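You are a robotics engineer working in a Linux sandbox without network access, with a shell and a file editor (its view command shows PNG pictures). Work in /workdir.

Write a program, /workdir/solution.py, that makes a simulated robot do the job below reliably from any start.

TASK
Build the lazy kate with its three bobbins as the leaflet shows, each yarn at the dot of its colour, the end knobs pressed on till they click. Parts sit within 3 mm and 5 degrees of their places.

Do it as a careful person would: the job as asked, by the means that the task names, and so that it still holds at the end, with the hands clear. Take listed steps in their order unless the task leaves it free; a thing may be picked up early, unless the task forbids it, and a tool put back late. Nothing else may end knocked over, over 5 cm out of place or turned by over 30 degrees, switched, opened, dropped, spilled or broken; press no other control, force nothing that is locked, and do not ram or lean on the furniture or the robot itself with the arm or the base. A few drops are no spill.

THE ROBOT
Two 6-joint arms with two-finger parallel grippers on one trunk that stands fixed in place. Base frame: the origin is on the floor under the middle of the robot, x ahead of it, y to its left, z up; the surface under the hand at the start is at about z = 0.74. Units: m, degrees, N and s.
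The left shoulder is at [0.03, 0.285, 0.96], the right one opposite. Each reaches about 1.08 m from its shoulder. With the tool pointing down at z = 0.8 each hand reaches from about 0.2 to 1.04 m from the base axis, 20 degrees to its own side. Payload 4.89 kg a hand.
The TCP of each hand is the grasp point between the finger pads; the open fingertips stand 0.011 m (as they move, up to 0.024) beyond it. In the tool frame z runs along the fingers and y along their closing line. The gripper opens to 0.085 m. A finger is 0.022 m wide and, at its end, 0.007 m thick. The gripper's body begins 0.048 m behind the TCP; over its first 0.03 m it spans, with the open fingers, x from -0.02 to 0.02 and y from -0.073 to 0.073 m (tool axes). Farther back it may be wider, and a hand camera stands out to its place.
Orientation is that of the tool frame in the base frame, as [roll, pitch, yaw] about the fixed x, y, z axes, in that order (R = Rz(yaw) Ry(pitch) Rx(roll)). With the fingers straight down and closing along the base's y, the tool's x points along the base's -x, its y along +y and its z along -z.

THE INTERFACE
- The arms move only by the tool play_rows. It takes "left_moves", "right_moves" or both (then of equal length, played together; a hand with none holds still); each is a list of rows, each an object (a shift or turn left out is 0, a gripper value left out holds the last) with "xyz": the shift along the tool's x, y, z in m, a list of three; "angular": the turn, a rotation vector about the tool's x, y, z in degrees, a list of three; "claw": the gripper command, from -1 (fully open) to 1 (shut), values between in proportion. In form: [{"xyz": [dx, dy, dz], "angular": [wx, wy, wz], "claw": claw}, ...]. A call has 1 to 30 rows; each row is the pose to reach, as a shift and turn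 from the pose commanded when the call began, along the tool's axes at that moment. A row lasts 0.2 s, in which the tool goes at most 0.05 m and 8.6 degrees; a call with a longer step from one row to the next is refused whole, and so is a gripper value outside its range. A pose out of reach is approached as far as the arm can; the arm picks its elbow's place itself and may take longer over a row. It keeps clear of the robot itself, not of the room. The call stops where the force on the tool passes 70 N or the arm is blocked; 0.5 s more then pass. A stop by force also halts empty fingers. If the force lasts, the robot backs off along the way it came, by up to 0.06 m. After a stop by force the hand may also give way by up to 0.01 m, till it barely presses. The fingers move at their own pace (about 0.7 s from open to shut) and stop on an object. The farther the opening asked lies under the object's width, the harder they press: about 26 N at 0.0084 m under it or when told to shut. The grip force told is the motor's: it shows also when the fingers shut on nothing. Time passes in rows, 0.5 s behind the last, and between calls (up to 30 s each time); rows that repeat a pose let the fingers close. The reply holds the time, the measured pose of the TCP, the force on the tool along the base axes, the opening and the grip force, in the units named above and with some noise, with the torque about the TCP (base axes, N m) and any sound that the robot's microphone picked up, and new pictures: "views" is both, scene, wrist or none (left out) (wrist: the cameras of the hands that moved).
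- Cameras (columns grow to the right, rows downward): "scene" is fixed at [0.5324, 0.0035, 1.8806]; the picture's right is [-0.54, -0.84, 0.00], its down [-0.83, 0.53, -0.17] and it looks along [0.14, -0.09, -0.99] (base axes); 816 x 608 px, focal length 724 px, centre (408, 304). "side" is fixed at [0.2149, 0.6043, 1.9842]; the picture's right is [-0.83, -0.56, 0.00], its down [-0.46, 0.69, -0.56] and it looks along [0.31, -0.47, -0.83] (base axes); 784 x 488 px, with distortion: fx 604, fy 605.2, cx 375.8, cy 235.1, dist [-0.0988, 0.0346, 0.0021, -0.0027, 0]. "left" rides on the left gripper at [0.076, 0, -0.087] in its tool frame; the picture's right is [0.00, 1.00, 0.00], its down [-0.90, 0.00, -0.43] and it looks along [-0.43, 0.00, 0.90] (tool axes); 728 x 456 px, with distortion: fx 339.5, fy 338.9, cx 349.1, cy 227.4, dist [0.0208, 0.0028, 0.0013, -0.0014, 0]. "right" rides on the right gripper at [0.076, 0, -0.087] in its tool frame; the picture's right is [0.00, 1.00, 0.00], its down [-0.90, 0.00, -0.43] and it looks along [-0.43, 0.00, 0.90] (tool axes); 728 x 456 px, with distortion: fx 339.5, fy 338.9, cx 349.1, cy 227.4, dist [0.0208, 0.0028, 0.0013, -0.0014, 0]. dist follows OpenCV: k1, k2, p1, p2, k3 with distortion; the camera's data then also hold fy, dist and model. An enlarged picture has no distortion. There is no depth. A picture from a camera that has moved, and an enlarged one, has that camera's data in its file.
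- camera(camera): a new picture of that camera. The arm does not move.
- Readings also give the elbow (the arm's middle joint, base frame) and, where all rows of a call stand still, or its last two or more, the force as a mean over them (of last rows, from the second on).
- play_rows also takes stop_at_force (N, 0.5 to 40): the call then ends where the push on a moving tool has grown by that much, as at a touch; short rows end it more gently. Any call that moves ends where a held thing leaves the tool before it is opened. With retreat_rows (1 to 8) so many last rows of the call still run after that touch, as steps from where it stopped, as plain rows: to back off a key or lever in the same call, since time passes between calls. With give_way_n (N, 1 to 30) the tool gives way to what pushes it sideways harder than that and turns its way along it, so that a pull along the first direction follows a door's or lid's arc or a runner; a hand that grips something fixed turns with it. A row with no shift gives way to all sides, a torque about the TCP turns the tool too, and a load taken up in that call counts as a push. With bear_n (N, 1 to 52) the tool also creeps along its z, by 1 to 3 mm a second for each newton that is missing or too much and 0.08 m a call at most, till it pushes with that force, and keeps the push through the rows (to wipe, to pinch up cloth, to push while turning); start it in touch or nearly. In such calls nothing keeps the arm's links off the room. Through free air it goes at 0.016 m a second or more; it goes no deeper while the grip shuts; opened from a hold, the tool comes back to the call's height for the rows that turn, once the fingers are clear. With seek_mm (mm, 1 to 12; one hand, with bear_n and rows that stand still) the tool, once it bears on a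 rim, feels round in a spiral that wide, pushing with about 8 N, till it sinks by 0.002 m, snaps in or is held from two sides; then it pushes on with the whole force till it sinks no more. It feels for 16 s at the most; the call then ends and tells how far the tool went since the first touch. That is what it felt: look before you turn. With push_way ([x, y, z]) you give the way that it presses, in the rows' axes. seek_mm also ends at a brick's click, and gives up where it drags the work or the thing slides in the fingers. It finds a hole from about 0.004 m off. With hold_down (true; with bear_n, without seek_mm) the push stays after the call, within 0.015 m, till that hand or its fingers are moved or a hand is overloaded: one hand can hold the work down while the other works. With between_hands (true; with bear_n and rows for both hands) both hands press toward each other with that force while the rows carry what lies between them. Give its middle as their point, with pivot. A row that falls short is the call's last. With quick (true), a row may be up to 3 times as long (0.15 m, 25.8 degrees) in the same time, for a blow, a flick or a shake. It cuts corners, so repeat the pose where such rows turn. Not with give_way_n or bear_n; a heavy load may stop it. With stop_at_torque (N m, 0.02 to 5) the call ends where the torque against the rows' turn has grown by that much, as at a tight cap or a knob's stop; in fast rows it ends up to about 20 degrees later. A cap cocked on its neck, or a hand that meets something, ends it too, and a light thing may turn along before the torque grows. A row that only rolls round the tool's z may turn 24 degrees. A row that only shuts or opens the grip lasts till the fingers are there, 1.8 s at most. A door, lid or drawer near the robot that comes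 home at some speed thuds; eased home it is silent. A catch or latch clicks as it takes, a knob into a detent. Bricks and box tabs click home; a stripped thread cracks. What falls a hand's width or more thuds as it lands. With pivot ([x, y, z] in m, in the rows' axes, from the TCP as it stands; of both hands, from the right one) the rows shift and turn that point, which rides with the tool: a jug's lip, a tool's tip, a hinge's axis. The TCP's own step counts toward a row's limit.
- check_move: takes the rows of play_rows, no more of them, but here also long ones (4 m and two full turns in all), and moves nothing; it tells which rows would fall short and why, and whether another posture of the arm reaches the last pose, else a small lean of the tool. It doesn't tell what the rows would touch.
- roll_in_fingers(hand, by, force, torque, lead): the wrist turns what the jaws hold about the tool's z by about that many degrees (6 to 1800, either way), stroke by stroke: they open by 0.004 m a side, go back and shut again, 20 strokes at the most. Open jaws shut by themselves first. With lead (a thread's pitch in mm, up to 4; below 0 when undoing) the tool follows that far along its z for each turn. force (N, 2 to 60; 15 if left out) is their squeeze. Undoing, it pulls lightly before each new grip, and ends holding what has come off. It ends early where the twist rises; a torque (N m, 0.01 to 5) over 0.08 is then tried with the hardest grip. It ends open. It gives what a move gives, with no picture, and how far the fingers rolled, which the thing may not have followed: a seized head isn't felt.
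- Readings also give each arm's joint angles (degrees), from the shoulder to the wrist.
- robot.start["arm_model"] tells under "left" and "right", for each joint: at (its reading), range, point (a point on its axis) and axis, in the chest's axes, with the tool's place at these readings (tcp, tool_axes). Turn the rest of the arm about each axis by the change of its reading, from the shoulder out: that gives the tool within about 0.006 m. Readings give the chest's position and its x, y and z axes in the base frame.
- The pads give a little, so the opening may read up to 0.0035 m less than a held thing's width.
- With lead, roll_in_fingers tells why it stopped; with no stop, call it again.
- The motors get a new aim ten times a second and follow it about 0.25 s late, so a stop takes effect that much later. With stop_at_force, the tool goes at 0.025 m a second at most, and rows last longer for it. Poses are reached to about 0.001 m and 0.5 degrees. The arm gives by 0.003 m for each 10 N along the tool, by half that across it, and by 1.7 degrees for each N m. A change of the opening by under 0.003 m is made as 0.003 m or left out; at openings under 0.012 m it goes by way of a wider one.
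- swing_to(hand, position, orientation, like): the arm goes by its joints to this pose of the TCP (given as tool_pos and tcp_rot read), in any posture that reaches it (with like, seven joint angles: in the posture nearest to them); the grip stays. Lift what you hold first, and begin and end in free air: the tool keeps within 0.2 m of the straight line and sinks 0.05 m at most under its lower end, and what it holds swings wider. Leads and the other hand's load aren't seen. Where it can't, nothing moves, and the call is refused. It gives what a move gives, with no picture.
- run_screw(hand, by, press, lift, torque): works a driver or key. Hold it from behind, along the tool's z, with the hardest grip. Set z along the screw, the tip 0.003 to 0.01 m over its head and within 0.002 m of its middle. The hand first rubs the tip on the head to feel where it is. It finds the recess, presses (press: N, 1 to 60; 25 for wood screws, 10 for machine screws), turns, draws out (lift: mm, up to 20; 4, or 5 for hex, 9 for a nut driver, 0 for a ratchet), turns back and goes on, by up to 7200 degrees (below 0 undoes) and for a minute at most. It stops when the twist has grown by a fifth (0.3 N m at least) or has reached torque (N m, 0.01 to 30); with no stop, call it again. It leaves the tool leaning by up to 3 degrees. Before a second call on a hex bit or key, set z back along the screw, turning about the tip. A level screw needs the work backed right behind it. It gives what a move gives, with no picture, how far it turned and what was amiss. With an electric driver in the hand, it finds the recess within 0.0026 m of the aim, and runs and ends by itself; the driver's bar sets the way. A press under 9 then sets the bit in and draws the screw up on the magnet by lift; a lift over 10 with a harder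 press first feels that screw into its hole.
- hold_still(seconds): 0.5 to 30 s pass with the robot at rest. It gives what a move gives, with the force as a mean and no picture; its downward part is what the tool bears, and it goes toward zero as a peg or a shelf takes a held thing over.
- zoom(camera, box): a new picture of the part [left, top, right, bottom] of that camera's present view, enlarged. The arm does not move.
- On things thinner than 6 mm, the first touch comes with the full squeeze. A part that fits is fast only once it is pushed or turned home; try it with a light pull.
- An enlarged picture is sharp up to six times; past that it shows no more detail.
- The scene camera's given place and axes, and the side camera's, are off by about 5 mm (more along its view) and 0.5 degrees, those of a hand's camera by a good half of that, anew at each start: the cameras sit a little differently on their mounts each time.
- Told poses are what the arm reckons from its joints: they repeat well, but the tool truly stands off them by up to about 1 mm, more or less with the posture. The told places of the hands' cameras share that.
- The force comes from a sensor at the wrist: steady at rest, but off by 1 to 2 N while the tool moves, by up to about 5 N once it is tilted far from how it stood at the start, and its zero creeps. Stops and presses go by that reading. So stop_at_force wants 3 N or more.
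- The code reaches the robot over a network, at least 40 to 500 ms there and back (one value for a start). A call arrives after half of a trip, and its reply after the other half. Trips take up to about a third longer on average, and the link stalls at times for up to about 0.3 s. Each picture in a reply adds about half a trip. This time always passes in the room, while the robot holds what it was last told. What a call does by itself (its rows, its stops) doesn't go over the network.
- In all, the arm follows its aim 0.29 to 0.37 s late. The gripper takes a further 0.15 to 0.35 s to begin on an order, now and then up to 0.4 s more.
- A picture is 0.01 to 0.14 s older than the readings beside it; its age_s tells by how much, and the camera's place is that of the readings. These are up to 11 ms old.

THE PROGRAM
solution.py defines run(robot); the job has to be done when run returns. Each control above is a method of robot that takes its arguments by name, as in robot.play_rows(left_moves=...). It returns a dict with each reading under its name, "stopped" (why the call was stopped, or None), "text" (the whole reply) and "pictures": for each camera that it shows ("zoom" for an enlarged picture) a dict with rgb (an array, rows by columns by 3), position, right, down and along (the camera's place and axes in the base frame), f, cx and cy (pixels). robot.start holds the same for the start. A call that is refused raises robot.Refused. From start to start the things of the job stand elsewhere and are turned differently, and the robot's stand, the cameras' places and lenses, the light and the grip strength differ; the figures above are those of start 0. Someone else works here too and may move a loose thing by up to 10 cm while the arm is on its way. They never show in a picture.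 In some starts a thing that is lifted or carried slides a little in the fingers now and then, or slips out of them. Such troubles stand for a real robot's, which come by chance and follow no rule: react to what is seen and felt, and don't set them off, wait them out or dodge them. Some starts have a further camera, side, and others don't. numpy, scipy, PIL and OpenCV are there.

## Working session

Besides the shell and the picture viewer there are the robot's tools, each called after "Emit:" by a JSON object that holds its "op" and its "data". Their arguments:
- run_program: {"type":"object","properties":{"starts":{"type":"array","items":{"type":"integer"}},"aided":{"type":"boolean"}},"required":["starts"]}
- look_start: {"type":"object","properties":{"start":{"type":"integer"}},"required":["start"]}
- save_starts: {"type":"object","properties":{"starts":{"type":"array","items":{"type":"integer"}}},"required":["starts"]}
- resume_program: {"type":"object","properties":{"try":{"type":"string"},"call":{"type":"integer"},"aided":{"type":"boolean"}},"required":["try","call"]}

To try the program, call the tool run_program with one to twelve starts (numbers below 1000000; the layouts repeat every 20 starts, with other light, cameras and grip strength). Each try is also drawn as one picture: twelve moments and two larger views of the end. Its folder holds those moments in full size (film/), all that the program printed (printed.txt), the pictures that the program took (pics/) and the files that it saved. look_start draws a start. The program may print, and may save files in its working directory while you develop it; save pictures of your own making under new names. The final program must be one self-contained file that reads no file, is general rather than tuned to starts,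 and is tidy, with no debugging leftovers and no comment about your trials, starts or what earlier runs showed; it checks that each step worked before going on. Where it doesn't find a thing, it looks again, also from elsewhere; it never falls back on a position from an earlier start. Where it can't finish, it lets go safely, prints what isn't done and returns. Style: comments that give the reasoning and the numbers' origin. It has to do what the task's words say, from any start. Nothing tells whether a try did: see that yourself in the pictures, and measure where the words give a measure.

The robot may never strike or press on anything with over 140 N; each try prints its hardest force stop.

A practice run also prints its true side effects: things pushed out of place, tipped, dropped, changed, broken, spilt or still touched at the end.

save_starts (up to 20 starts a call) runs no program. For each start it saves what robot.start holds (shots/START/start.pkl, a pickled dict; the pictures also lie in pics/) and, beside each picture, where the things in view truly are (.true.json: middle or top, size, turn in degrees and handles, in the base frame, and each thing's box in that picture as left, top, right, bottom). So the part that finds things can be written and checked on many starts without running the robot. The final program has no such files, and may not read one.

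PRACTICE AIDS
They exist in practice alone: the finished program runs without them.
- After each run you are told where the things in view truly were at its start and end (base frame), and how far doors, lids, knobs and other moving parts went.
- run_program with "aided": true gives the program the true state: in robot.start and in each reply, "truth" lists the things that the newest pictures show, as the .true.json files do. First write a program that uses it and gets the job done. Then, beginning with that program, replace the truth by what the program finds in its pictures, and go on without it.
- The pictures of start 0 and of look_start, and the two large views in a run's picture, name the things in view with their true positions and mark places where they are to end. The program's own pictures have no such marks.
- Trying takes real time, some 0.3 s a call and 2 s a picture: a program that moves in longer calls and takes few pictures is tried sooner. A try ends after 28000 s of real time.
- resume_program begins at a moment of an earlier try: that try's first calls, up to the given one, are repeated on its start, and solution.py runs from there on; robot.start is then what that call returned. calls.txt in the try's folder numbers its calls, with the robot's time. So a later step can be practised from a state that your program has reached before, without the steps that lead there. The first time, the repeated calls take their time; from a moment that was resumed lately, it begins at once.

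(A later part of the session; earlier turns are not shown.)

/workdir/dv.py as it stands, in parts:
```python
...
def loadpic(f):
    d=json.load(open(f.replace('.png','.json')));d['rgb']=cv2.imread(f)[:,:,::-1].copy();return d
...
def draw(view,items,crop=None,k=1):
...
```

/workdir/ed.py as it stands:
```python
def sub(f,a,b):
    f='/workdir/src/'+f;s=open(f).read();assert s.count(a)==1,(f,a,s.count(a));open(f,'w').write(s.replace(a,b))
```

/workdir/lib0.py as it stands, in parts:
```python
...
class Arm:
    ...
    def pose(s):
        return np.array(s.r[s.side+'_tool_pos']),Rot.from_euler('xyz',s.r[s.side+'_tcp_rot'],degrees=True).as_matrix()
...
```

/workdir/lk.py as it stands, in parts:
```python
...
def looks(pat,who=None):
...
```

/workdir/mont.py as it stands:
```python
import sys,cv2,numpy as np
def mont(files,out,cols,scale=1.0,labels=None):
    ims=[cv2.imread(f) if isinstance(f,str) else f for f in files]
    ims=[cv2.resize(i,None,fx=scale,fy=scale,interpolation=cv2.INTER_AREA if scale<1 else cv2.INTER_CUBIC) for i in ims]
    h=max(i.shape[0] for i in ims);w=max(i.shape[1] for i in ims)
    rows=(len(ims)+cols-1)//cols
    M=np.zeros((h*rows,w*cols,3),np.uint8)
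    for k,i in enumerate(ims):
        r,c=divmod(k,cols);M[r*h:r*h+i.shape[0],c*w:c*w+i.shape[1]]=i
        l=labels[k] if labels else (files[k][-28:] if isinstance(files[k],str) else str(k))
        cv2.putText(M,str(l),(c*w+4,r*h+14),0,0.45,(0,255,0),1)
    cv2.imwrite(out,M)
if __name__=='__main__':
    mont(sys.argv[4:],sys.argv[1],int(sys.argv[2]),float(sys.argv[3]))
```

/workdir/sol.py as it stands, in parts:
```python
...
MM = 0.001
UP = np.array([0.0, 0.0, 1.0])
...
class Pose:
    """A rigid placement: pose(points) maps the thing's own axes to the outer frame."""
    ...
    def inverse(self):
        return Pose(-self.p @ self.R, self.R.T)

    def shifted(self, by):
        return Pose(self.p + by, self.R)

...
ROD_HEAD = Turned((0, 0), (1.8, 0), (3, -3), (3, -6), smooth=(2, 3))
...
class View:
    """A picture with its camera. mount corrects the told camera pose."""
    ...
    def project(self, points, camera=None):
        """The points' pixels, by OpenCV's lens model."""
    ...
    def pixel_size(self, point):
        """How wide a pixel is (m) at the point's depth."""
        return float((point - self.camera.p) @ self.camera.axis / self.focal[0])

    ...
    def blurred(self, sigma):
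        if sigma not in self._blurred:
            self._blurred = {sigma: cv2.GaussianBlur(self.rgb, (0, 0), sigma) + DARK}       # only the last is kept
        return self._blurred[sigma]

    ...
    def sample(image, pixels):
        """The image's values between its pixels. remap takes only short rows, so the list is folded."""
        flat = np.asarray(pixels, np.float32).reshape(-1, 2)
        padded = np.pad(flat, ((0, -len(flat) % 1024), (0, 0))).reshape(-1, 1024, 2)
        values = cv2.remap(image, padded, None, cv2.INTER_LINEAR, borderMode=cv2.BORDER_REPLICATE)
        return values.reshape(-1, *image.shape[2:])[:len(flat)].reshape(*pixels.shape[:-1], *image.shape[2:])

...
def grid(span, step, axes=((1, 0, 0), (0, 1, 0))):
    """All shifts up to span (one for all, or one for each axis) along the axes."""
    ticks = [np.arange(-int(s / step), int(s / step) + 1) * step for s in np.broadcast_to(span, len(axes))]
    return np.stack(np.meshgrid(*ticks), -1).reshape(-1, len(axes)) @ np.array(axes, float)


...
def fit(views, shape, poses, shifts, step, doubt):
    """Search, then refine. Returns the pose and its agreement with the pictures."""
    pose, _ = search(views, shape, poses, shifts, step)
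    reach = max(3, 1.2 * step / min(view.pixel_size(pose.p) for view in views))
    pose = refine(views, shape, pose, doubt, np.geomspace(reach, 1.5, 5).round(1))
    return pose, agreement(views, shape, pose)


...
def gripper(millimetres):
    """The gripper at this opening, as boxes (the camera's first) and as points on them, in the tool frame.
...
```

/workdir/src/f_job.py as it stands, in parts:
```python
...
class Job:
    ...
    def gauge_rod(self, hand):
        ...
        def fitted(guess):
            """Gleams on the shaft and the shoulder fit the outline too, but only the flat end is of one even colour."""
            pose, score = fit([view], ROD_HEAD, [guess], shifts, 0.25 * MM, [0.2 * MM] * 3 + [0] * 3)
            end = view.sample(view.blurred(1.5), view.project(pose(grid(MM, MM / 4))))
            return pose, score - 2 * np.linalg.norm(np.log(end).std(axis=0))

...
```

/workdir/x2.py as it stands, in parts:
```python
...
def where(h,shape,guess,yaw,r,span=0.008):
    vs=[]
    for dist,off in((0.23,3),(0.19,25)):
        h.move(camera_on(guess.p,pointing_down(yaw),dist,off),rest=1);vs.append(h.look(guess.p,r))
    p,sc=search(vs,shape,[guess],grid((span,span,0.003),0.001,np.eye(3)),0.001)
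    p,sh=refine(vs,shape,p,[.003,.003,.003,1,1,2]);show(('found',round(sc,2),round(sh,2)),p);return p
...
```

```bash
cd /workdir && cmp solution.py sol_049_final.py && cat > t_head6.py <<'E'
from dv import *
from sol import *
from mont import mont
import sys,glob
ims=[]
for run in sys.argv[1:]:
    L=[l for l in pickle.load(open(run+'/looks.pkl','rb')) if l['who']=='gauge_rod']
    J={j:json.load(open(j)) for j in glob.glob(run+'/pics/*_zoom.json')}
    pics={tuple(np.round(np.r_[d['position'],d['cx'],d['cy']],4)):j for j,d in J.items()}
    for l in L:
        f=pics[tuple(np.round(np.r_[l['pic']['position'],l['pic']['cx'],l['pic']['cy']],4))][:-4]+'png'
        tool,load=Pose(*l['pose']),Pose(*l['load'][1:]);w=View(loadpic(f),Pose(*l['mount']));held=tool*load
        w.blockers=[(box,tool*at) for box,at in gripper(round(l['opening']/MM))[0][4:]];C=[]
        for behind in range(-13,40,4):
            g=held*Pose((behind*MM-load.p@load.axis)*UP)
            p,sc=fit([w],ROD_HEAD,[g],grid(np.array([1.8,3])*MM,0.25*MM,[tool.R[:,1],held.axis]),0.25*MM,[0.2*MM]*3+[0]*3)
            end=w.sample(w.blurred(1.5),w.project(p(grid(MM,MM/4))));u=np.linalg.norm(np.log(end).std(axis=0));C.append((sc-2*u,p,sc,u))
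        C.sort(key=lambda c:-c[0]);print(len(ims),f[5:],f'px {w.pixel_size(C[0][1].p)*1000:.2f}',[f'z{tool.inverse()(c[1].p)[2]*1000:.1f} {c[0]:.2f}={c[2]:.2f}/{c[3]:.3f}' for c in C[:3]])
        ims.append(draw(w,[(ROD_HEAD,C[0][1])])[:,264:464])
mont(ims,'m.png',7,1.0)
E
python t_head6.py runs/055_start379
```

```text
0 055_start379/pics/052_zoom.png px 0.12 ['z-4.5 0.42=0.46/0.015', 'z-4.5 0.42=0.46/0.015', 'z-14.0 0.26=0.29/0.015']
1 055_start379/pics/060_zoom.png px 0.10 ['z-25.8 0.17=0.18/0.006', 'z-21.0 0.15=0.30/0.073', 'z-21.0 0.15=0.30/0.073']
2 055_start379/pics/074_zoom.png px 0.11 ['z-20.0 0.25=0.43/0.087', 'z-20.2 0.05=0.41/0.178', 'z-25.0 -0.01=0.28/0.150']
3 055_start379/pics/091_zoom.png px 0.11 ['z-14.1 0.36=0.40/0.018', 'z-14.4 0.35=0.39/0.019', 'z-35.9 0.06=0.06/0.002']
4 055_start379/pics/106_zoom.png px 0.11 ['z-14.0 0.38=0.41/0.017', 'z-14.1 0.37=0.41/0.018', 'z-18.0 0.06=0.15/0.045']
5 055_start379/pics/120_zoom.png px 0.11 ['z-13.5 0.44=0.45/0.007', 'z-13.5 0.44=0.45/0.007', 'z-15.8 0.05=0.20/0.074']
6 055_start379/pics/127_zoom.png px 0.11 ['z-13.8 0.41=0.43/0.010', 'z-13.8 0.41=0.43/0.010', 'z-18.9 0.14=0.22/0.039']
```

View /workdir/m.png

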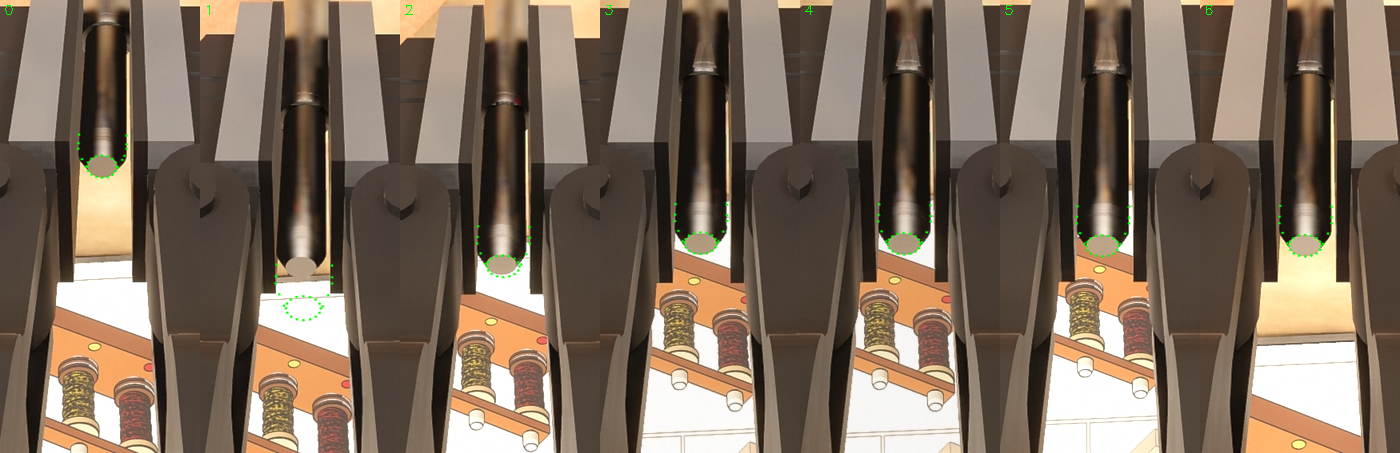

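```bash
cd /workdir && cat > t_head7.py <<'E'
from dv import *
from sol import *
import glob
CASES=[]
for f in sorted(glob.glob('runs/0[2345]*/looks.pkl')):
    run=f[:-10];L=[l for l in pickle.load(open(f,'rb')) if l['who']=='gauge_rod']
    if not L or run.startswith('runs/054'): continue
    J={j:json.load(open(j)) for j in glob.glob(run+'/pics/*_zoom.json')}
    pics={tuple(np.round(np.r_[d['position'],d['cx'],d['cy']],4)):j for j,d in J.items()}
    for l in L:
        k=tuple(np.round(np.r_[l['pic']['position'],l['pic']['cx'],l['pic']['cy']],4))
        if k in pics: CASES.append((pics[k][:-4]+'png',l['pose'],l['mount'],l['load'][1:],l['opening']))
OUT=[]
for f,tool,mount,load,op in CASES:
    tool,load=Pose(*tool),Pose(*load);w=View(loadpic(f),Pose(*mount));w.blockers=[(box,tool*at) for box,at in gripper(round(op/MM))[0][4:]]
    per=[]
    for dx in (0,4,-4):      # also with the head's distance from the camera misjudged
        ld=load.shifted([dx*MM,0,0]);held=tool*ld;C=[]
        for behind in range(-13,40,4):
            g=held*Pose((behind*MM-ld.p@ld.axis)*UP)
            p,sc=fit([w],ROD_HEAD,[g],grid(np.array([1.8,3])*MM,0.25*MM,[tool.R[:,1],held.axis]),0.25*MM,[0.2*MM]*3+[0]*3)
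            C.append([*w.project(p.p),sc]+[np.linalg.norm(np.log(w.sample(w.blurred(1.5),w.project(p(grid(h*MM*1.001,h*MM/4))))).std(axis=0)) for h in (1,0.8,0.6)]+[w.pixel_size(p.p)*1000])
        per.append(C)
    OUT.append(per)
pickle.dump((CASES,np.array(OUT)),open('heads2.pkl','wb'))
E
time python t_head7.py; cat > t_head8.py <<'E'
import pickle,numpy as np
C,O=pickle.load(open('heads2.pkl','rb'));print(O.shape)
ref=O[:,0];ref=ref[np.arange(len(O)),(ref[...,2]-2*ref[...,3]).argmax(1)][:,:2]
for n,c in enumerate(C):
    if c[0].endswith('055_start379/pics/060_zoom.png'): ref[n]=O[n,0][(O[n,0,:,2]).argmax(),:2]
good=np.linalg.norm(O[...,:2]-ref[:,None,None],axis=-1)*O[...,6]<1.0
for hi,h in enumerate((1,.8,.6)):
    for k in (1,2,3,4):
        S=O[...,2]-k*O[...,3+hi];t=np.where(good,S,-1).max(-1);f=np.where(good,-1,S).max(-1)
        print(h,k,'wrong',((f>t)&(f>0.2)).sum(0),'none',(np.maximum(f,t)<=0.2).sum(0),'margin p1/p5',np.percentile((t-f)[:,0],[0,1,5]).round(2))
E
python t_head8.py
```

```text
(238, 3, 14, 7)
1 1 wrong [ 2 21  1] none [0 2 0] margin p1/p5 [-0.31  0.02  0.08]
1 2 wrong [ 0 13  1] none [ 1 19  0] margin p1/p5 [-0.66  0.07  0.11]
1 3 wrong [0 8 1] none [ 2 51  0] margin p1/p5 [-1.06  0.07  0.14]
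1 4 wrong [1 9 1] none [ 3 80  1] margin p1/p5 [-1.16  0.05  0.15]
0.8 1 wrong [ 2 17  2] none [0 1 0] margin p1/p5 [-0.25  0.01  0.06]
0.8 2 wrong [ 1 10  1] none [0 1 0] margin p1/p5 [-0.52  0.06  0.09]
0.8 3 wrong [1 6 1] none [0 2 0] margin p1/p5 [-0.79  0.07  0.12]
0.8 4 wrong [0 5 1] none [1 4 0] margin p1/p5 [-1.06  0.06  0.15]
0.6 1 wrong [ 6 27  3] none [0 1 0] margin p1/p5 [-0.18 -0.02  0.04]
0.6 2 wrong [ 3 11  2] none [0 1 0] margin p1/p5 [-0.38  0.01  0.07]
0.6 3 wrong [2 9 1] none [0 1 0] margin p1/p5 [-0.58  0.06  0.09]
0.6 4 wrong [2 8 1] none [0 1 0] margin p1/p5 [-0.77  0.05  0.11]
real	3m28.990s
user	3m20.785s
sys	0m8.167s
```

```bash
cd /workdir && python - <<'E'
from ed import sub
sub('f_job.py','''view.project(pose(grid(MM, MM / 4))))
            return pose, score - 2 * np.linalg.norm(np.log(end).std(axis=0))''','''view.project(pose(grid(0.8 * MM, 0.2 * MM))))     # well inside its rim
            return pose, score - 3 * np.linalg.norm(np.log(end).std(axis=0))''')
print(0.8*0.001/(0.2*0.001))
E
python build.py final && awk 'length>120' solution.py | wc -l && diff sol_049_final.py solution.py; python t_mock.py 3 2>&1 | tail -3
```

```text
4.0
0
991c991
<         self.opening = reply[self.side + "_width"]
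---
>         self.opening, self.force = reply[self.side + "_width"], reply[self.side + "_force"]
1041,1042c1041
<         force, torque = self.reply[self.side + "_force"], self.reply[self.side + "_wrist_torque"]
<         return np.array([force[2], torque @ self.pose.R[:, 1]])
---
>         return np.array([self.force[2], self.reply[self.side + "_wrist_torque"] @ self.pose.R[:, 1]])
1605,1609c1604,1617
<         held = hand.carried()
<         view = hand.look(held.pose.p, 24 * MM, at_load=True)
<         shifts = grid(np.array([1.8, 22]) * MM, 0.25 * MM, [hand.pose.R[:, 1], held.pose.axis])
<         pose, score = fit([view], ROD_HEAD, [held.pose], shifts, 0.25 * MM, [0.2 * MM] * 3 + [0] * 3)
<         if score > 1.25 * SEEN:
---
>         # The rod may have slid either way. Its head shows from 42 mm behind the TCP to 16 mm beyond it.
>         held, out = hand.carried().pose, hand.load.pose.p @ hand.load.pose.axis
>         guesses = [held * Pose((behind * MM - out) * UP) for behind in range(-13, 40, 4)]
>         view = hand.look([guess.p for guess in guesses], 10 * MM, at_load=True)
>         shifts = grid(np.array([1.8, 3]) * MM, 0.25 * MM, [hand.pose.R[:, 1], held.axis])
> 
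>         def fitted(guess):
>             """Gleams on the shaft and the shoulder fit the outline too, but only the flat end is of one even colour."""
>             pose, score = fit([view], ROD_HEAD, [guess], shifts, 0.25 * MM, [0.2 * MM] * 3 + [0] * 3)
>             end = view.sample(view.blurred(1.5), view.project(pose(grid(0.8 * MM, 0.2 * MM))))     # well inside its rim
>             return pose, score - 3 * np.linalg.norm(np.log(end).std(axis=0))
> 
>         pose, score = max(map(fitted, guesses), key=lambda found: found[1])
>         if score > SEEN:
1658a1667
>         free = hand.force[2]
1659a1669,1671
>         # A load that bears already would slide in the pads on the way down, with no rise of the force to stop at.
>         if hand.force[2] > free + 6:        # in free air the reading wanders by 2 N
>             raise Setback(f"the {hand.load.name} touched down too soon")
The lazy kate is built.
3 479.4000000000002 0.8939113311533767 25.911051364
```

```bash
cd /workdir && cp solution.py sol_056_final.py && rm -rf src_056 && cp -r src src_056
```

```text
(no output)
```

Emit:
{"op": "run_program", "data": {"starts": [380,381,382,383,384,385,386,387,388,389,390,391]}}

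```text
start 380: the program ran to its end; ended at 625 s after 360 calls; force stops 0; side effects: none; picture: runs/056_start380/film.png
truly, at the start (base frame, m): lazy kate base middle [0.648, -0.033, 0.756], turned -127.0 degrees; steel rod middle [0.648, 0.243, 0.822], turned -98.0 degrees; brake washer middle [0.67, 0.291, 0.772], turned -98.0 degrees; grooved whorl middle [0.617, -0.29, 0.759], turned -87.0 degrees; wound core middle [0.796, -0.368, 0.787], turned -87.0 degrees; bobbin flange middle [0.693, -0.262, 0.757], turned -12.0 degrees; steel rod middle [0.703, 0.235, 0.822], turned -98.0 degrees; brake washer middle [0.74, 0.281, 0.772], turned -98.0 degrees; grooved whorl middle [0.622, -0.377, 0.759], turned -87.0 degrees; wound core middle [0.863, -0.439, 0.775], turned 108.0 degrees; bobbin flange middle [0.712, -0.358, 0.757], turned 138.0 degrees; steel rod middle [0.757, 0.227, 0.822], turned -98.0 degrees; brake washer middle [0.809, 0.271, 0.772], turned -98.0 degrees; grooved whorl middle [0.626, -0.464, 0.759], turned -87.0 degrees; wound core middle [0.769, -0.256, 0.787], turned -138.0 degrees; bobbin flange middle [0.702, -0.475, 0.757], turned -77.0 degrees
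truly, at the end (base frame, m): lazy kate base middle [0.648, -0.033, 0.756], turned -127.0 degrees; steel rod middle [0.596, -0.112, 0.827], turned -97.0 degrees; brake washer middle [0.596, -0.112, 0.777], turned -107.0 degrees; grooved whorl middle [0.596, -0.112, 0.789], turned -85.0 degrees; wound core middle [0.711, 0.04, 0.831], turned -87.0 degrees; bobbin flange middle [0.711, 0.039, 0.871], turned -12.0 degrees; steel rod middle [0.71, 0.039, 0.827], turned -98.0 degrees; brake washer middle [0.653, -0.036, 0.777], turned -103.0 degrees; grooved whorl middle [0.653, -0.036, 0.789], turned -85.0 degrees; wound core middle [0.654, -0.036, 0.831], turned 108.0 degrees; bobbin flange middle [0.654, -0.036, 0.871], turned 135.0 degrees; steel rod middle [0.653, -0.036, 0.827], turned -97.0 degrees; brake washer middle [0.711, 0.039, 0.777], turned -101.0 degrees; grooved whorl middle [0.711, 0.039, 0.789], turned -86.0 degrees; wound core middle [0.596, -0.112, 0.831], turned -138.0 degrees; bobbin flange middle [0.596, -0.112, 0.871], turned -77.0 degrees
The lazy kate is built.

start 381: the program ran to its end; ended at 662 s after 396 calls; force stops 0; side effects: none; picture: runs/056_start381/film.png
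truly, at the start (base frame, m): lazy kate base middle [0.636, 0.096, 0.756], turned -157.0 degrees; steel rod middle [0.588, 0.288, 0.822], turned -74.0 degrees; brake washer middle [0.589, 0.341, 0.772], turned -74.0 degrees; grooved whorl middle [0.573, -0.178, 0.759], turned -90.0 degrees; wound core middle [0.742, -0.245, 0.787], turned 14.0 degrees; bobbin flange middle [0.656, -0.148, 0.757], turned -81.0 degrees; steel rod middle [0.641, 0.302, 0.822], turned -74.0 degrees; brake washer middle [0.656, 0.36, 0.772], turned -74.0 degrees; grooved whorl middle [0.573, -0.265, 0.759], turned -90.0 degrees; wound core middle [0.847, -0.326, 0.761], turned 94.0 degrees; bobbin flange middle [0.66, -0.265, 0.757], turned -90.0 degrees; steel rod middle [0.694, 0.317, 0.822], turned -74.0 degrees; brake washer middle [0.724, 0.378, 0.772], turned -74.0 degrees; grooved whorl middle [0.551, -0.341, 0.759], turned -19.0 degrees; wound core middle [0.747, -0.178, 0.787], turned -90.0 degrees; bobbin flange middle [0.66, -0.352, 0.757], turned -90.0 degrees
truly, at the end (base frame, m): lazy kate base middle [0.636, 0.096, 0.756], turned -157.0 degrees; steel rod middle [0.726, 0.128, 0.827], turned -75.0 degrees; brake washer middle [0.639, 0.091, 0.777], turned -58.0 degrees; grooved whorl middle [0.639, 0.091, 0.789], turned -88.0 degrees; wound core middle [0.726, 0.128, 0.831], turned -16.0 degrees; bobbin flange middle [0.552, 0.054, 0.871], turned -81.0 degrees; steel rod middle [0.639, 0.091, 0.827], turned -75.0 degrees; brake washer middle [0.726, 0.128, 0.777], turned -67.0 degrees; grooved whorl middle [0.726, 0.128, 0.789], turned -166.0 degrees; wound core middle [0.639, 0.091, 0.831], turned 134.0 degrees; bobbin flange middle [0.726, 0.128, 0.871], turned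 -151.0 degrees; steel rod middle [0.551, 0.053, 0.827], turned -75.0 degrees; brake washer middle [0.551, 0.053, 0.777], turned -57.0 degrees; grooved whorl middle [0.551, 0.053, 0.789], turned -12.0 degrees; wound core middle [0.552, 0.054, 0.831], turned -91.0 degrees; bobbin flange middle [0.639, 0.091, 0.871], turned -90.0 degrees
Setback: the knob is not where it was
The lazy kate is built.

start 382: the program ran to its end; ended at 673 s after 352 calls; force stops 0; side effects: none; picture: runs/056_start382/film.png
truly, at the start (base frame, m): lazy kate base middle [0.662, -0.046, 0.756], turned 170.0 degrees; steel rod middle [0.62, 0.207, 0.822], turned -92.0 degrees; brake washer middle [0.636, 0.257, 0.772], turned -92.0 degrees; grooved whorl middle [0.618, -0.282, 0.759], turned -87.0 degrees; wound core middle [0.791, -0.336, 0.787], turned 74.0 degrees; bobbin flange middle [0.723, -0.248, 0.757], turned -75.0 degrees; steel rod middle [0.675, 0.205, 0.822], turned -92.0 degrees; brake washer middle [0.706, 0.255, 0.772], turned -92.0 degrees; grooved whorl middle [0.623, -0.369, 0.759], turned -87.0 degrees; wound core middle [0.827, -0.474, 0.787], turned -133.0 degrees; bobbin flange middle [0.709, -0.365, 0.757], turned -87.0 degrees; steel rod middle [0.73, 0.204, 0.822], turned -92.0 degrees; brake washer middle [0.776, 0.253, 0.772], turned -92.0 degrees; grooved whorl middle [0.594, -0.461, 0.759], turned 125.0 degrees; wound core middle [0.792, -0.274, 0.787], turned -87.0 degrees; bobbin flange middle [0.719, -0.476, 0.757], turned 153.0 degrees
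truly, at the end (base frame, m): lazy kate base middle [0.662, -0.046, 0.756], turned 170.0 degrees; steel rod middle [0.568, -0.036, 0.827], turned -91.0 degrees; brake washer middle [0.755, -0.069, 0.777], turned -33.0 degrees; grooved whorl middle [0.661, -0.052, 0.789], turned -86.0 degrees; wound core middle [0.754, -0.069, 0.831], turned 113.0 degrees; bobbin flange middle [0.755, -0.069, 0.871], turned -75.0 degrees; steel rod middle [0.661, -0.052, 0.827], turned -91.0 degrees; brake washer middle [0.661, -0.052, 0.777], turned -93.0 degrees; grooved whorl middle [0.755, -0.069, 0.789], turned -86.0 degrees; wound core middle [0.661, -0.052, 0.831], turned -133.0 degrees; bobbin flange middle [0.661, -0.052, 0.871], turned -88.0 degrees; steel rod middle [0.754, -0.069, 0.827], turned -92.0 degrees; brake washer middle [0.568, -0.036, 0.777], turned -89.0 degrees; grooved whorl middle [0.567, -0.036, 0.789], turned 129.0 degrees; wound core middle [0.568, -0.035, 0.831], turned -88.0 degrees; bobbin flange middle [0.568, -0.035, 0.871], turned 154.0 degrees
The lazy kate is built.

start 383: the program ran to its end; ended at 581 s after 352 calls; force stops 0; side effects: none; picture: runs/056_start383/film.png
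truly, at the start (base frame, m): lazy kate base middle [0.645, 0.006, 0.756], turned -143.0 degrees; steel rod middle [0.563, 0.209, 0.822], turned -89.0 degrees; brake washer middle [0.577, 0.26, 0.772], turned -89.0 degrees; grooved whorl middle [0.577, -0.198, 0.759], turned -138.0 degrees; wound core middle [0.74, -0.302, 0.787], turned -147.0 degrees; bobbin flange middle [0.66, -0.228, 0.757], turned -90.0 degrees; steel rod middle [0.618, 0.21, 0.822], turned -89.0 degrees; brake washer middle [0.647, 0.261, 0.772], turned -89.0 degrees; grooved whorl middle [0.573, -0.315, 0.759], turned -90.0 degrees; wound core middle [0.842, -0.367, 0.775], turned 3.0 degrees; bobbin flange middle [0.66, -0.315, 0.757], turned -90.0 degrees; steel rod middle [0.673, 0.211, 0.822], turned -89.0 degrees; brake washer middle [0.717, 0.262, 0.772], turned -89.0 degrees; grooved whorl middle [0.551, -0.431, 0.759], turned -33.0 degrees; wound core middle [0.748, -0.198, 0.787], turned 52.0 degrees; bobbin flange middle [0.66, -0.402, 0.757], turned -90.0 degrees
truly, at the end (base frame, m): lazy kate base middle [0.645, 0.006, 0.756], turned -143.0 degrees; steel rod middle [0.725, 0.058, 0.827], turned -89.0 degrees; brake washer middle [0.573, -0.055, 0.777], turned -88.0 degrees; grooved whorl middle [0.648, 0.001, 0.789], turned -128.0 degrees; wound core middle [0.725, 0.058, 0.831], turned -177.0 degrees; bobbin flange middle [0.573, -0.056, 0.871], turned -90.0 degrees; steel rod middle [0.573, -0.056, 0.827], turned -90.0 degrees; brake washer middle [0.725, 0.059, 0.777], turned -88.0 degrees; grooved whorl middle [0.573, -0.055, 0.789], turned -90.0 degrees; wound core middle [0.648, 0.001, 0.831], turned 4.0 degrees; bobbin flange middle [0.725, 0.058, 0.871],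 turned -90.0 degrees; steel rod middle [0.648, 0.001, 0.827], turned -89.0 degrees; brake washer middle [0.649, 0.001, 0.777], turned -87.0 degrees; grooved whorl middle [0.725, 0.059, 0.789], turned -34.0 degrees; wound core middle [0.573, -0.056, 0.831], turned 48.0 degrees; bobbin flange middle [0.649, 0.001, 0.871], turned -90.0 degrees
The lazy kate is built.

start 384: the program ran to its end; ended at 578 s after 357 calls; force stops 0; side effects: none; picture: runs/056_start384/film.png
truly, at the start (base frame, m): lazy kate base middle [0.645, 0.035, 0.756], turned 25.0 degrees; steel rod middle [0.588, 0.259, 0.822], turned -74.0 degrees; brake washer middle [0.588, 0.312, 0.772], turned -74.0 degrees; grooved whorl middle [0.573, -0.178, 0.759], turned -90.0 degrees; wound core middle [0.747, -0.265, 0.787], turned -90.0 degrees; bobbin flange middle [0.672, -0.164, 0.757], turned 60.0 degrees; steel rod middle [0.64, 0.274, 0.822], turned -74.0 degrees; brake washer middle [0.655, 0.331, 0.772], turned -74.0 degrees; grooved whorl middle [0.573, -0.265, 0.759], turned -90.0 degrees; wound core middle [0.783, -0.389, 0.787], turned 173.0 degrees; bobbin flange middle [0.66, -0.265, 0.757], turned -90.0 degrees; steel rod middle [0.693, 0.289, 0.822], turned -74.0 degrees; brake washer middle [0.723, 0.351, 0.772], turned -74.0 degrees; grooved whorl middle [0.584, -0.361, 0.759], turned 16.0 degrees; wound core middle [0.747, -0.178, 0.787], turned -90.0 degrees; bobbin flange middle [0.673, -0.375, 0.757], turned 12.0 degrees
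truly, at the end (base frame, m): lazy kate base middle [0.645, 0.035, 0.756], turned 25.0 degrees; steel rod middle [0.642, 0.041, 0.827], turned -74.0 degrees; brake washer middle [0.642, 0.041, 0.777], turned -62.0 degrees; grooved whorl middle [0.729, 0.08, 0.789], turned -91.0 degrees; wound core middle [0.556, 0.001, 0.831], turned -96.0 degrees; bobbin flange middle [0.642, 0.04, 0.871], turned 60.0 degrees; steel rod middle [0.729, 0.08, 0.827], turned -74.0 degrees; brake washer middle [0.556, 0.001, 0.777], turned -63.0 degrees; grooved whorl middle [0.642, 0.041, 0.789], turned -98.0 degrees; wound core middle [0.642, 0.04, 0.831], turned 173.0 degrees; bobbin flange middle [0.556, 0.001, 0.871], turned -90.0 degrees; steel rod middle [0.556, 0.001, 0.827], turned -78.0 degrees; brake washer middle [0.729, 0.08, 0.777], turned -63.0 degrees; grooved whorl middle [0.556, 0.001, 0.789], turned 15.0 degrees; wound core middle [0.729, 0.08, 0.831], turned -150.0 degrees; bobbin flange middle [0.729, 0.08, 0.871], turned -18.0 degrees
The lazy kate is built.

start 385: the program ran to its end; ended at 606 s after 366 calls; force stops 0; side effects: none; picture: runs/056_start385/film.png
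truly, at the start (base frame, m): lazy kate base middle [0.66, 0.03, 0.756], turned -39.0 degrees; steel rod middle [0.625, 0.254, 0.822], turned -85.0 degrees; brake washer middle [0.635, 0.306, 0.772], turned -85.0 degrees; grooved whorl middle [0.616, -0.19, 0.759], turned -88.0 degrees; wound core middle [0.803, -0.33, 0.787], turned -53.0 degrees; bobbin flange middle [0.72, -0.174, 0.757], turned -3.0 degrees; steel rod middle [0.679, 0.259, 0.822], turned -85.0 degrees; brake washer middle [0.704, 0.313, 0.772], turned -85.0 degrees; grooved whorl middle [0.62, -0.277, 0.759], turned -88.0 degrees; wound core middle [0.891, -0.323, 0.775], turned 74.0 degrees; bobbin flange middle [0.707, -0.25, 0.757], turned -83.0 degrees; steel rod middle [0.734, 0.264, 0.822], turned -85.0 degrees; brake washer middle [0.774, 0.319, 0.772], turned -85.0 degrees; grooved whorl middle [0.624, -0.383, 0.759], turned 121.0 degrees; wound core middle [0.79, -0.183, 0.787], turned -88.0 degrees; bobbin flange middle [0.71, -0.36, 0.757], turned -88.0 degrees
truly, at the end (base frame, m): lazy kate base middle [0.66, 0.03, 0.756], turned -39.0 degrees; steel rod middle [0.664, 0.035, 0.827], turned -84.0 degrees; brake washer middle [0.737, -0.025, 0.777], turned -81.0 degrees; grooved whorl middle [0.664, 0.035, 0.789], turned -81.0 degrees; wound core middle [0.59, 0.095, 0.831], turned -53.0 degrees; bobbin flange middle [0.738, -0.025, 0.871], turned -2.0 degrees; steel rod middle [0.59, 0.095, 0.827], turned -85.0 degrees; brake washer middle [0.664, 0.035, 0.777], turned -82.0 degrees; grooved whorl middle [0.59, 0.095, 0.789], turned -86.0 degrees; wound core middle [0.663, 0.035, 0.831], turned 75.0 degrees; bobbin flange middle [0.59, 0.095, 0.871], turned -104.0 degrees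; steel rod middle [0.737, -0.025, 0.827], turned -84.0 degrees; brake washer middle [0.59, 0.095, 0.777], turned -84.0 degrees; grooved whorl middle [0.737, -0.025, 0.789], turned 123.0 degrees; wound core middle [0.738, -0.025, 0.831], turned -87.0 degrees; bobbin flange middle [0.664, 0.035, 0.871], turned -88.0 degrees
Setback: the whorl is not where it was
The lazy kate is built.

start 386: the program ran to its end; ended at 661 s after 390 calls; force stops 0; side effects: none; picture: runs/056_start386/film.png
truly, at the start (base frame, m): lazy kate base middle [0.742, -0.006, 0.756], turned -10.0 degrees; steel rod middle [0.668, 0.227, 0.822], turned -75.0 degrees; brake washer middle [0.669, 0.28, 0.772], turned -75.0 degrees; grooved whorl middle [0.674, -0.202, 0.759], turned -93.0 degrees; wound core middle [0.879, -0.351, 0.787], turned -76.0 degrees; bobbin flange middle [0.761, -0.222, 0.757], turned -93.0 degrees; steel rod middle [0.721, 0.241, 0.822], turned -75.0 degrees; brake washer middle [0.737, 0.298, 0.772], turned -75.0 degrees; grooved whorl middle [0.669, -0.289, 0.759], turned -93.0 degrees; wound core middle [0.94, -0.417, 0.76], turned 91.0 degrees; bobbin flange middle [0.756, -0.293, 0.757], turned -93.0 degrees; steel rod middle [0.774, 0.255, 0.822], turned -75.0 degrees; brake washer middle [0.805, 0.316, 0.772], turned -75.0 degrees; grooved whorl middle [0.632, -0.378, 0.759], turned -24.0 degrees; wound core middle [0.847, -0.211, 0.787], turned -93.0 degrees; bobbin flange middle [0.795, -0.417, 0.757], turned -26.0 degrees
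truly, at the end (base frame, m): lazy kate base middle [0.742, -0.006, 0.756], turned -10.0 degrees; steel rod middle [0.743, 0.0, 0.827], turned -75.0 degrees; brake washer middle [0.65, 0.017, 0.777], turned -64.0 degrees; grooved whorl middle [0.837, -0.016, 0.789], turned -95.0 degrees; wound core middle [0.65, 0.017, 0.831], turned -75.0 degrees; bobbin flange middle [0.837, -0.017, 0.871], turned -93.0 degrees; steel rod middle [0.65, 0.017, 0.827], turned -75.0 degrees; brake washer middle [0.743, 0.0, 0.777], turned -65.0 degrees; grooved whorl middle [0.743, 0.0, 0.789], turned -95.0 degrees; wound core middle [0.743, 0.0, 0.831], turned 105.0 degrees; bobbin flange middle [0.743, 0.0, 0.871], turned -133.0 degrees; steel rod middle [0.837, -0.017, 0.827], turned -74.0 degrees; brake washer middle [0.837, -0.016, 0.777], turned -63.0 degrees; grooved whorl middle [0.65, 0.017, 0.789], turned -19.0 degrees; wound core middle [0.837, -0.017, 0.831], turned -93.0 degrees; bobbin flange middle [0.65, 0.016, 0.871], turned -25.0 degrees
Setback: the knob is not where it was
The lazy kate is built.

start 387: the program ran to its end; ended at 745 s after 364 calls; force stops 0; side effects: none; picture: runs/056_start387/film.png
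truly, at the start (base frame, m): lazy kate base middle [0.628, -0.019, 0.756], turned 5.0 degrees; steel rod middle [0.525, 0.217, 0.822], turned -97.0 degrees; brake washer middle [0.546, 0.266, 0.772], turned -97.0 degrees; grooved whorl middle [0.578, -0.192, 0.759], turned -16.0 degrees; wound core middle [0.747, -0.315, 0.787], turned -90.0 degrees; bobbin flange middle [0.66, -0.228, 0.757], turned -90.0 degrees; steel rod middle [0.579, 0.21, 0.822], turned -97.0 degrees; brake washer middle [0.615, 0.257, 0.772], turned -97.0 degrees; grooved whorl middle [0.57, -0.281, 0.759], turned -27.0 degrees; wound core middle [0.821, -0.399, 0.775], turned 17.0 degrees; bobbin flange middle [0.672, -0.328, 0.757], turned -134.0 degrees; steel rod middle [0.634, 0.203, 0.822], turned -97.0 degrees; brake washer middle [0.685, 0.248, 0.772], turned -97.0 degrees; grooved whorl middle [0.535, -0.396, 0.759], turned -119.0 degrees; wound core middle [0.728, -0.232, 0.787], turned -5.0 degrees; bobbin flange middle [0.664, -0.434, 0.757], turned 47.0 degrees
truly, at the end (base frame, m): lazy kate base middle [0.628, -0.019, 0.756], turned 5.0 degrees; steel rod middle [0.722, -0.005, 0.827], turned -97.0 degrees; brake washer middle [0.533, -0.021, 0.777], turned -102.0 degrees; grooved whorl middle [0.628, -0.013, 0.789], turned -12.0 degrees; wound core middle [0.533, -0.021, 0.831], turned -90.0 degrees; bobbin flange middle [0.722, -0.005, 0.871], turned -90.0 degrees; steel rod middle [0.628, -0.013, 0.827], turned -97.0 degrees; brake washer middle [0.628, -0.013, 0.777], turned -102.0 degrees; grooved whorl middle [0.533, -0.021, 0.789], turned -25.0 degrees; wound core middle [0.628, -0.013, 0.831], turned 17.0 degrees; bobbin flange middle [0.533, -0.021, 0.871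], turned -134.0 degrees; steel rod middle [0.533, -0.021, 0.827], turned -97.0 degrees; brake washer middle [0.722, -0.005, 0.777], turned -112.0 degrees; grooved whorl middle [0.722, -0.005, 0.789], turned -117.0 degrees; wound core middle [0.722, -0.005, 0.831], turned -5.0 degrees; bobbin flange middle [0.628, -0.013, 0.871], turned 47.0 degrees
The lazy kate is built.

start 388: the program ran to its end; ended at 715 s after 402 calls; force stops 0; side effects: none; picture: runs/056_start388/film.png
truly, at the start (base frame, m): lazy kate base middle [0.74, -0.061, 0.756], turned 106.0 degrees; steel rod middle [0.705, 0.152, 0.822], turned -88.0 degrees; brake washer middle [0.718, 0.203, 0.772], turned -88.0 degrees; grooved whorl middle [0.673, -0.278, 0.759], turned -90.0 degrees; wound core middle [0.847, -0.365, 0.787], turned -90.0 degrees; bobbin flange middle [0.76, -0.278, 0.757], turned -90.0 degrees; steel rod middle [0.76, 0.154, 0.822], turned -88.0 degrees; brake washer middle [0.788, 0.206, 0.772], turned -88.0 degrees; grooved whorl middle [0.673, -0.365, 0.759], turned -90.0 degrees; wound core middle [0.95, -0.447, 0.761], turned -94.0 degrees; bobbin flange middle [0.76, -0.365, 0.757], turned -90.0 degrees; steel rod middle [0.815, 0.156, 0.822], turned -88.0 degrees; brake washer middle [0.858, 0.209, 0.772], turned -88.0 degrees; grooved whorl middle [0.673, -0.452, 0.759], turned -90.0 degrees; wound core middle [0.83, -0.271, 0.787], turned 50.0 degrees; bobbin flange middle [0.776, -0.48, 0.757], turned 63.0 degrees
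truly, at the end (base frame, m): lazy kate base middle [0.74, -0.061, 0.756], turned 106.0 degrees; steel rod middle [0.76, -0.154, 0.827], turned -86.0 degrees; brake washer middle [0.76, -0.154, 0.777], turned 16.0 degrees; grooved whorl middle [0.708, 0.028, 0.789], turned -90.0 degrees; wound core middle [0.76, -0.154, 0.831], turned -89.0 degrees; bobbin flange middle [0.76, -0.154, 0.871], turned -89.0 degrees; steel rod middle [0.708, 0.028, 0.827], turned -87.0 degrees; brake washer middle [0.707, 0.028, 0.777], turned -86.0 degrees; grooved whorl middle [0.734, -0.063, 0.789], turned -79.0 degrees; wound core middle [0.734, -0.063, 0.831], turned -105.0 degrees; bobbin flange middle [0.734, -0.063, 0.871], turned -90.0 degrees; steel rod middle [0.734, -0.063, 0.827], turned -88.0 degrees; brake washer middle [0.734, -0.063, 0.777], turned -87.0 degrees; grooved whorl middle [0.76, -0.154, 0.789], turned -89.0 degrees; wound core middle [0.708, 0.029, 0.831], turned 50.0 degrees; bobbin flange middle [0.708, 0.029, 0.871], turned 64.0 degrees
The lazy kate is built.

start 389: the program ran to its end; ended at 652 s after 377 calls; force stops 0; side effects: none; picture: runs/056_start389/film.png
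truly, at the start (base frame, m): lazy kate base middle [0.674, -0.031, 0.756], turned 156.0 degrees; steel rod middle [0.651, 0.197, 0.822], turned -81.0 degrees; brake washer middle [0.658, 0.25, 0.772], turned -81.0 degrees; grooved whorl middle [0.628, -0.277, 0.759], turned -91.0 degrees; wound core middle [0.785, -0.351, 0.787], turned 115.0 degrees; bobbin flange middle [0.715, -0.277, 0.757], turned -91.0 degrees; steel rod middle [0.705, 0.205, 0.822], turned -81.0 degrees; brake washer middle [0.727, 0.261, 0.772], turned -81.0 degrees; grooved whorl middle [0.627, -0.364, 0.759], turned -91.0 degrees; wound core middle [0.831, -0.479, 0.787], turned -35.0 degrees; bobbin flange middle [0.714, -0.364, 0.757], turned -91.0 degrees; steel rod middle [0.76, 0.214, 0.822], turned -81.0 degrees; brake washer middle [0.796, 0.271, 0.772], turned -81.0 degrees; grooved whorl middle [0.585, -0.474, 0.759], turned -178.0 degrees; wound core middle [0.765, -0.178, 0.761], turned 3.0 degrees; bobbin flange middle [0.714, -0.451, 0.757], turned -91.0 degrees
truly, at the end (base frame, m): lazy kate base middle [0.674, -0.031, 0.756], turned 156.0 degrees; steel rod middle [0.671, -0.036, 0.827], turned -81.0 degrees; brake washer middle [0.758, -0.075, 0.777], turned -28.0 degrees; grooved whorl middle [0.758, -0.075, 0.789], turned -91.0 degrees; wound core middle [0.758, -0.076, 0.831], turned 115.0 degrees; bobbin flange middle [0.758, -0.075, 0.871], turned -91.0 degrees; steel rod middle [0.758, -0.075, 0.827], turned -81.0 degrees; brake washer middle [0.671, -0.036, 0.777], turned -69.0 degrees; grooved whorl middle [0.672, -0.036, 0.789], turned -91.0 degrees; wound core middle [0.671, -0.036, 0.831], turned -35.0 degrees; bobbin flange middle [0.672, -0.036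, 0.871], turned -90.0 degrees; steel rod middle [0.585, 0.003, 0.827], turned -80.0 degrees; brake washer middle [0.585, 0.003, 0.777], turned -69.0 degrees; grooved whorl middle [0.585, 0.003, 0.789], turned -174.0 degrees; wound core middle [0.585, 0.003, 0.831], turned 82.0 degrees; bobbin flange middle [0.585, 0.003, 0.871], turned -91.0 degrees
Setback: the washer is not where it was
The lazy kate is built.

start 390: the program ran to its end; ended at 695 s after 362 calls; force stops 0; side effects: none; picture: runs/056_start390/film.png
truly, at the start (base frame, m): lazy kate base middle [0.683, 0.108, 0.756], turned 155.0 degrees; steel rod middle [0.623, 0.298, 0.822], turned -79.0 degrees; brake washer middle [0.627, 0.35, 0.772], turned -79.0 degrees; grooved whorl middle [0.614, -0.137, 0.759], turned 134.0 degrees; wound core middle [0.797, -0.265, 0.787], turned -90.0 degrees; bobbin flange middle [0.71, -0.178, 0.757], turned -90.0 degrees; steel rod middle [0.677, 0.308, 0.822], turned -79.0 degrees; brake washer middle [0.696, 0.364, 0.772], turned -79.0 degrees; grooved whorl middle [0.623, -0.265, 0.759], turned -90.0 degrees; wound core middle [0.822, -0.374, 0.787], turned -128.0 degrees; bobbin flange middle [0.71, -0.265, 0.757], turned -90.0 degrees; steel rod middle [0.731, 0.319, 0.822], turned -79.0 degrees; brake washer middle [0.765, 0.378, 0.772], turned -79.0 degrees; grooved whorl middle [0.595, -0.346, 0.759], turned -29.0 degrees; wound core middle [0.797, -0.15, 0.787], turned -15.0 degrees; bobbin flange middle [0.71, -0.352, 0.757], turned -90.0 degrees
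truly, at the end (base frame, m): lazy kate base middle [0.683, 0.108, 0.756], turned 155.0 degrees; steel rod middle [0.767, 0.062, 0.827], turned -81.0 degrees; brake washer middle [0.68, 0.102, 0.777], turned -72.0 degrees; grooved whorl middle [0.595, 0.143, 0.789], turned 141.0 degrees; wound core middle [0.767, 0.062, 0.831], turned 180.0 degrees; bobbin flange middle [0.767, 0.062, 0.871], turned -150.0 degrees; steel rod middle [0.68, 0.102, 0.827], turned -79.0 degrees; brake washer middle [0.767, 0.062, 0.777], turned -65.0 degrees; grooved whorl middle [0.767, 0.062, 0.789], turned -150.0 degrees; wound core middle [0.681, 0.102, 0.831], turned -128.0 degrees; bobbin flange middle [0.681, 0.102, 0.871], turned -90.0 degrees; steel rod middle [0.595, 0.143, 0.827], turned -79.0 degrees; brake washer middle [0.594, 0.142, 0.777], turned -75.0 degrees; grooved whorl middle [0.681, 0.102, 0.789], turned -27.0 degrees; wound core middle [0.595, 0.143, 0.831], turned -15.0 degrees; bobbin flange middle [0.595, 0.143, 0.871], turned -90.0 degrees
The lazy kate is built.

start 391: the program ran to its end; ended at 599 s after 364 calls; force stops 0; side effects: none; picture: runs/056_start391/film.png
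truly, at the start (base frame, m): lazy kate base middle [0.706, -0.095, 0.756], turned -85.0 degrees; steel rod middle [0.647, 0.152, 0.822], turned -93.0 degrees; brake washer middle [0.665, 0.202, 0.772], turned -93.0 degrees; grooved whorl middle [0.623, -0.328, 0.759], turned -90.0 degrees; wound core middle [0.797, -0.415, 0.787], turned -90.0 degrees; bobbin flange middle [0.71, -0.328, 0.757], turned -90.0 degrees; steel rod middle [0.702, 0.149, 0.822], turned -93.0 degrees; brake washer middle [0.735, 0.198, 0.772], turned -93.0 degrees; grooved whorl middle [0.623, -0.415, 0.759], turned -90.0 degrees; wound core middle [0.887, -0.478, 0.775], turned 32.0 degrees; bobbin flange middle [0.71, -0.415, 0.757], turned -90.0 degrees; steel rod middle [0.757, 0.146, 0.822], turned -93.0 degrees; brake washer middle [0.805, 0.194, 0.772], turned -93.0 degrees; grooved whorl middle [0.623, -0.502, 0.759], turned -90.0 degrees; wound core middle [0.785, -0.355, 0.787], turned 79.0 degrees; bobbin flange middle [0.71, -0.502, 0.757], turned -90.0 degrees
truly, at the end (base frame, m): lazy kate base middle [0.706, -0.095, 0.756], turned -85.0 degrees; steel rod middle [0.703, 0.001, 0.827], turned -94.0 degrees; brake washer middle [0.722, -0.188, 0.777], turned -100.0 degrees; grooved whorl middle [0.703, 0.0, 0.789], turned -90.0 degrees; wound core middle [0.703, 0.0, 0.831], turned -60.0 degrees; bobbin flange middle [0.703, 0.0, 0.871], turned -90.0 degrees; steel rod middle [0.712, -0.094, 0.827], turned -94.0 degrees; brake washer middle [0.703, 0.0, 0.777], turned -95.0 degrees; grooved whorl middle [0.712, -0.094, 0.789], turned -90.0 degrees; wound core middle [0.712, -0.094, 0.831], turned 32.0 degrees; bobbin flange middle [0.721, -0.188, 0.871], turned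 -90.0 degrees; steel rod middle [0.721, -0.189, 0.827], turned -94.0 degrees; brake washer middle [0.712, -0.094, 0.777], turned -95.0 degrees; grooved whorl middle [0.721, -0.188, 0.789], turned -90.0 degrees; wound core middle [0.721, -0.189, 0.831], turned 78.0 degrees; bobbin flange middle [0.712, -0.094, 0.871], turned -90.0 degrees
The lazy kate is built.
```

```bash
cd /workdir && cmp solution.py sol_056_final.py && cat ends.py && python ends.py 056
```

```text
import cv2,glob,sys,numpy as np
from mont import mont
ims=[];L=[]
for d in sorted(glob.glob('runs/%s_*'%sys.argv[1])):
    f=sorted(glob.glob(d+'/film/*'))[-1];im=cv2.imread(f)
    ims.append(im);L.append(d[-6:])
mont(ims,'m.png',3,1.0,L)
```

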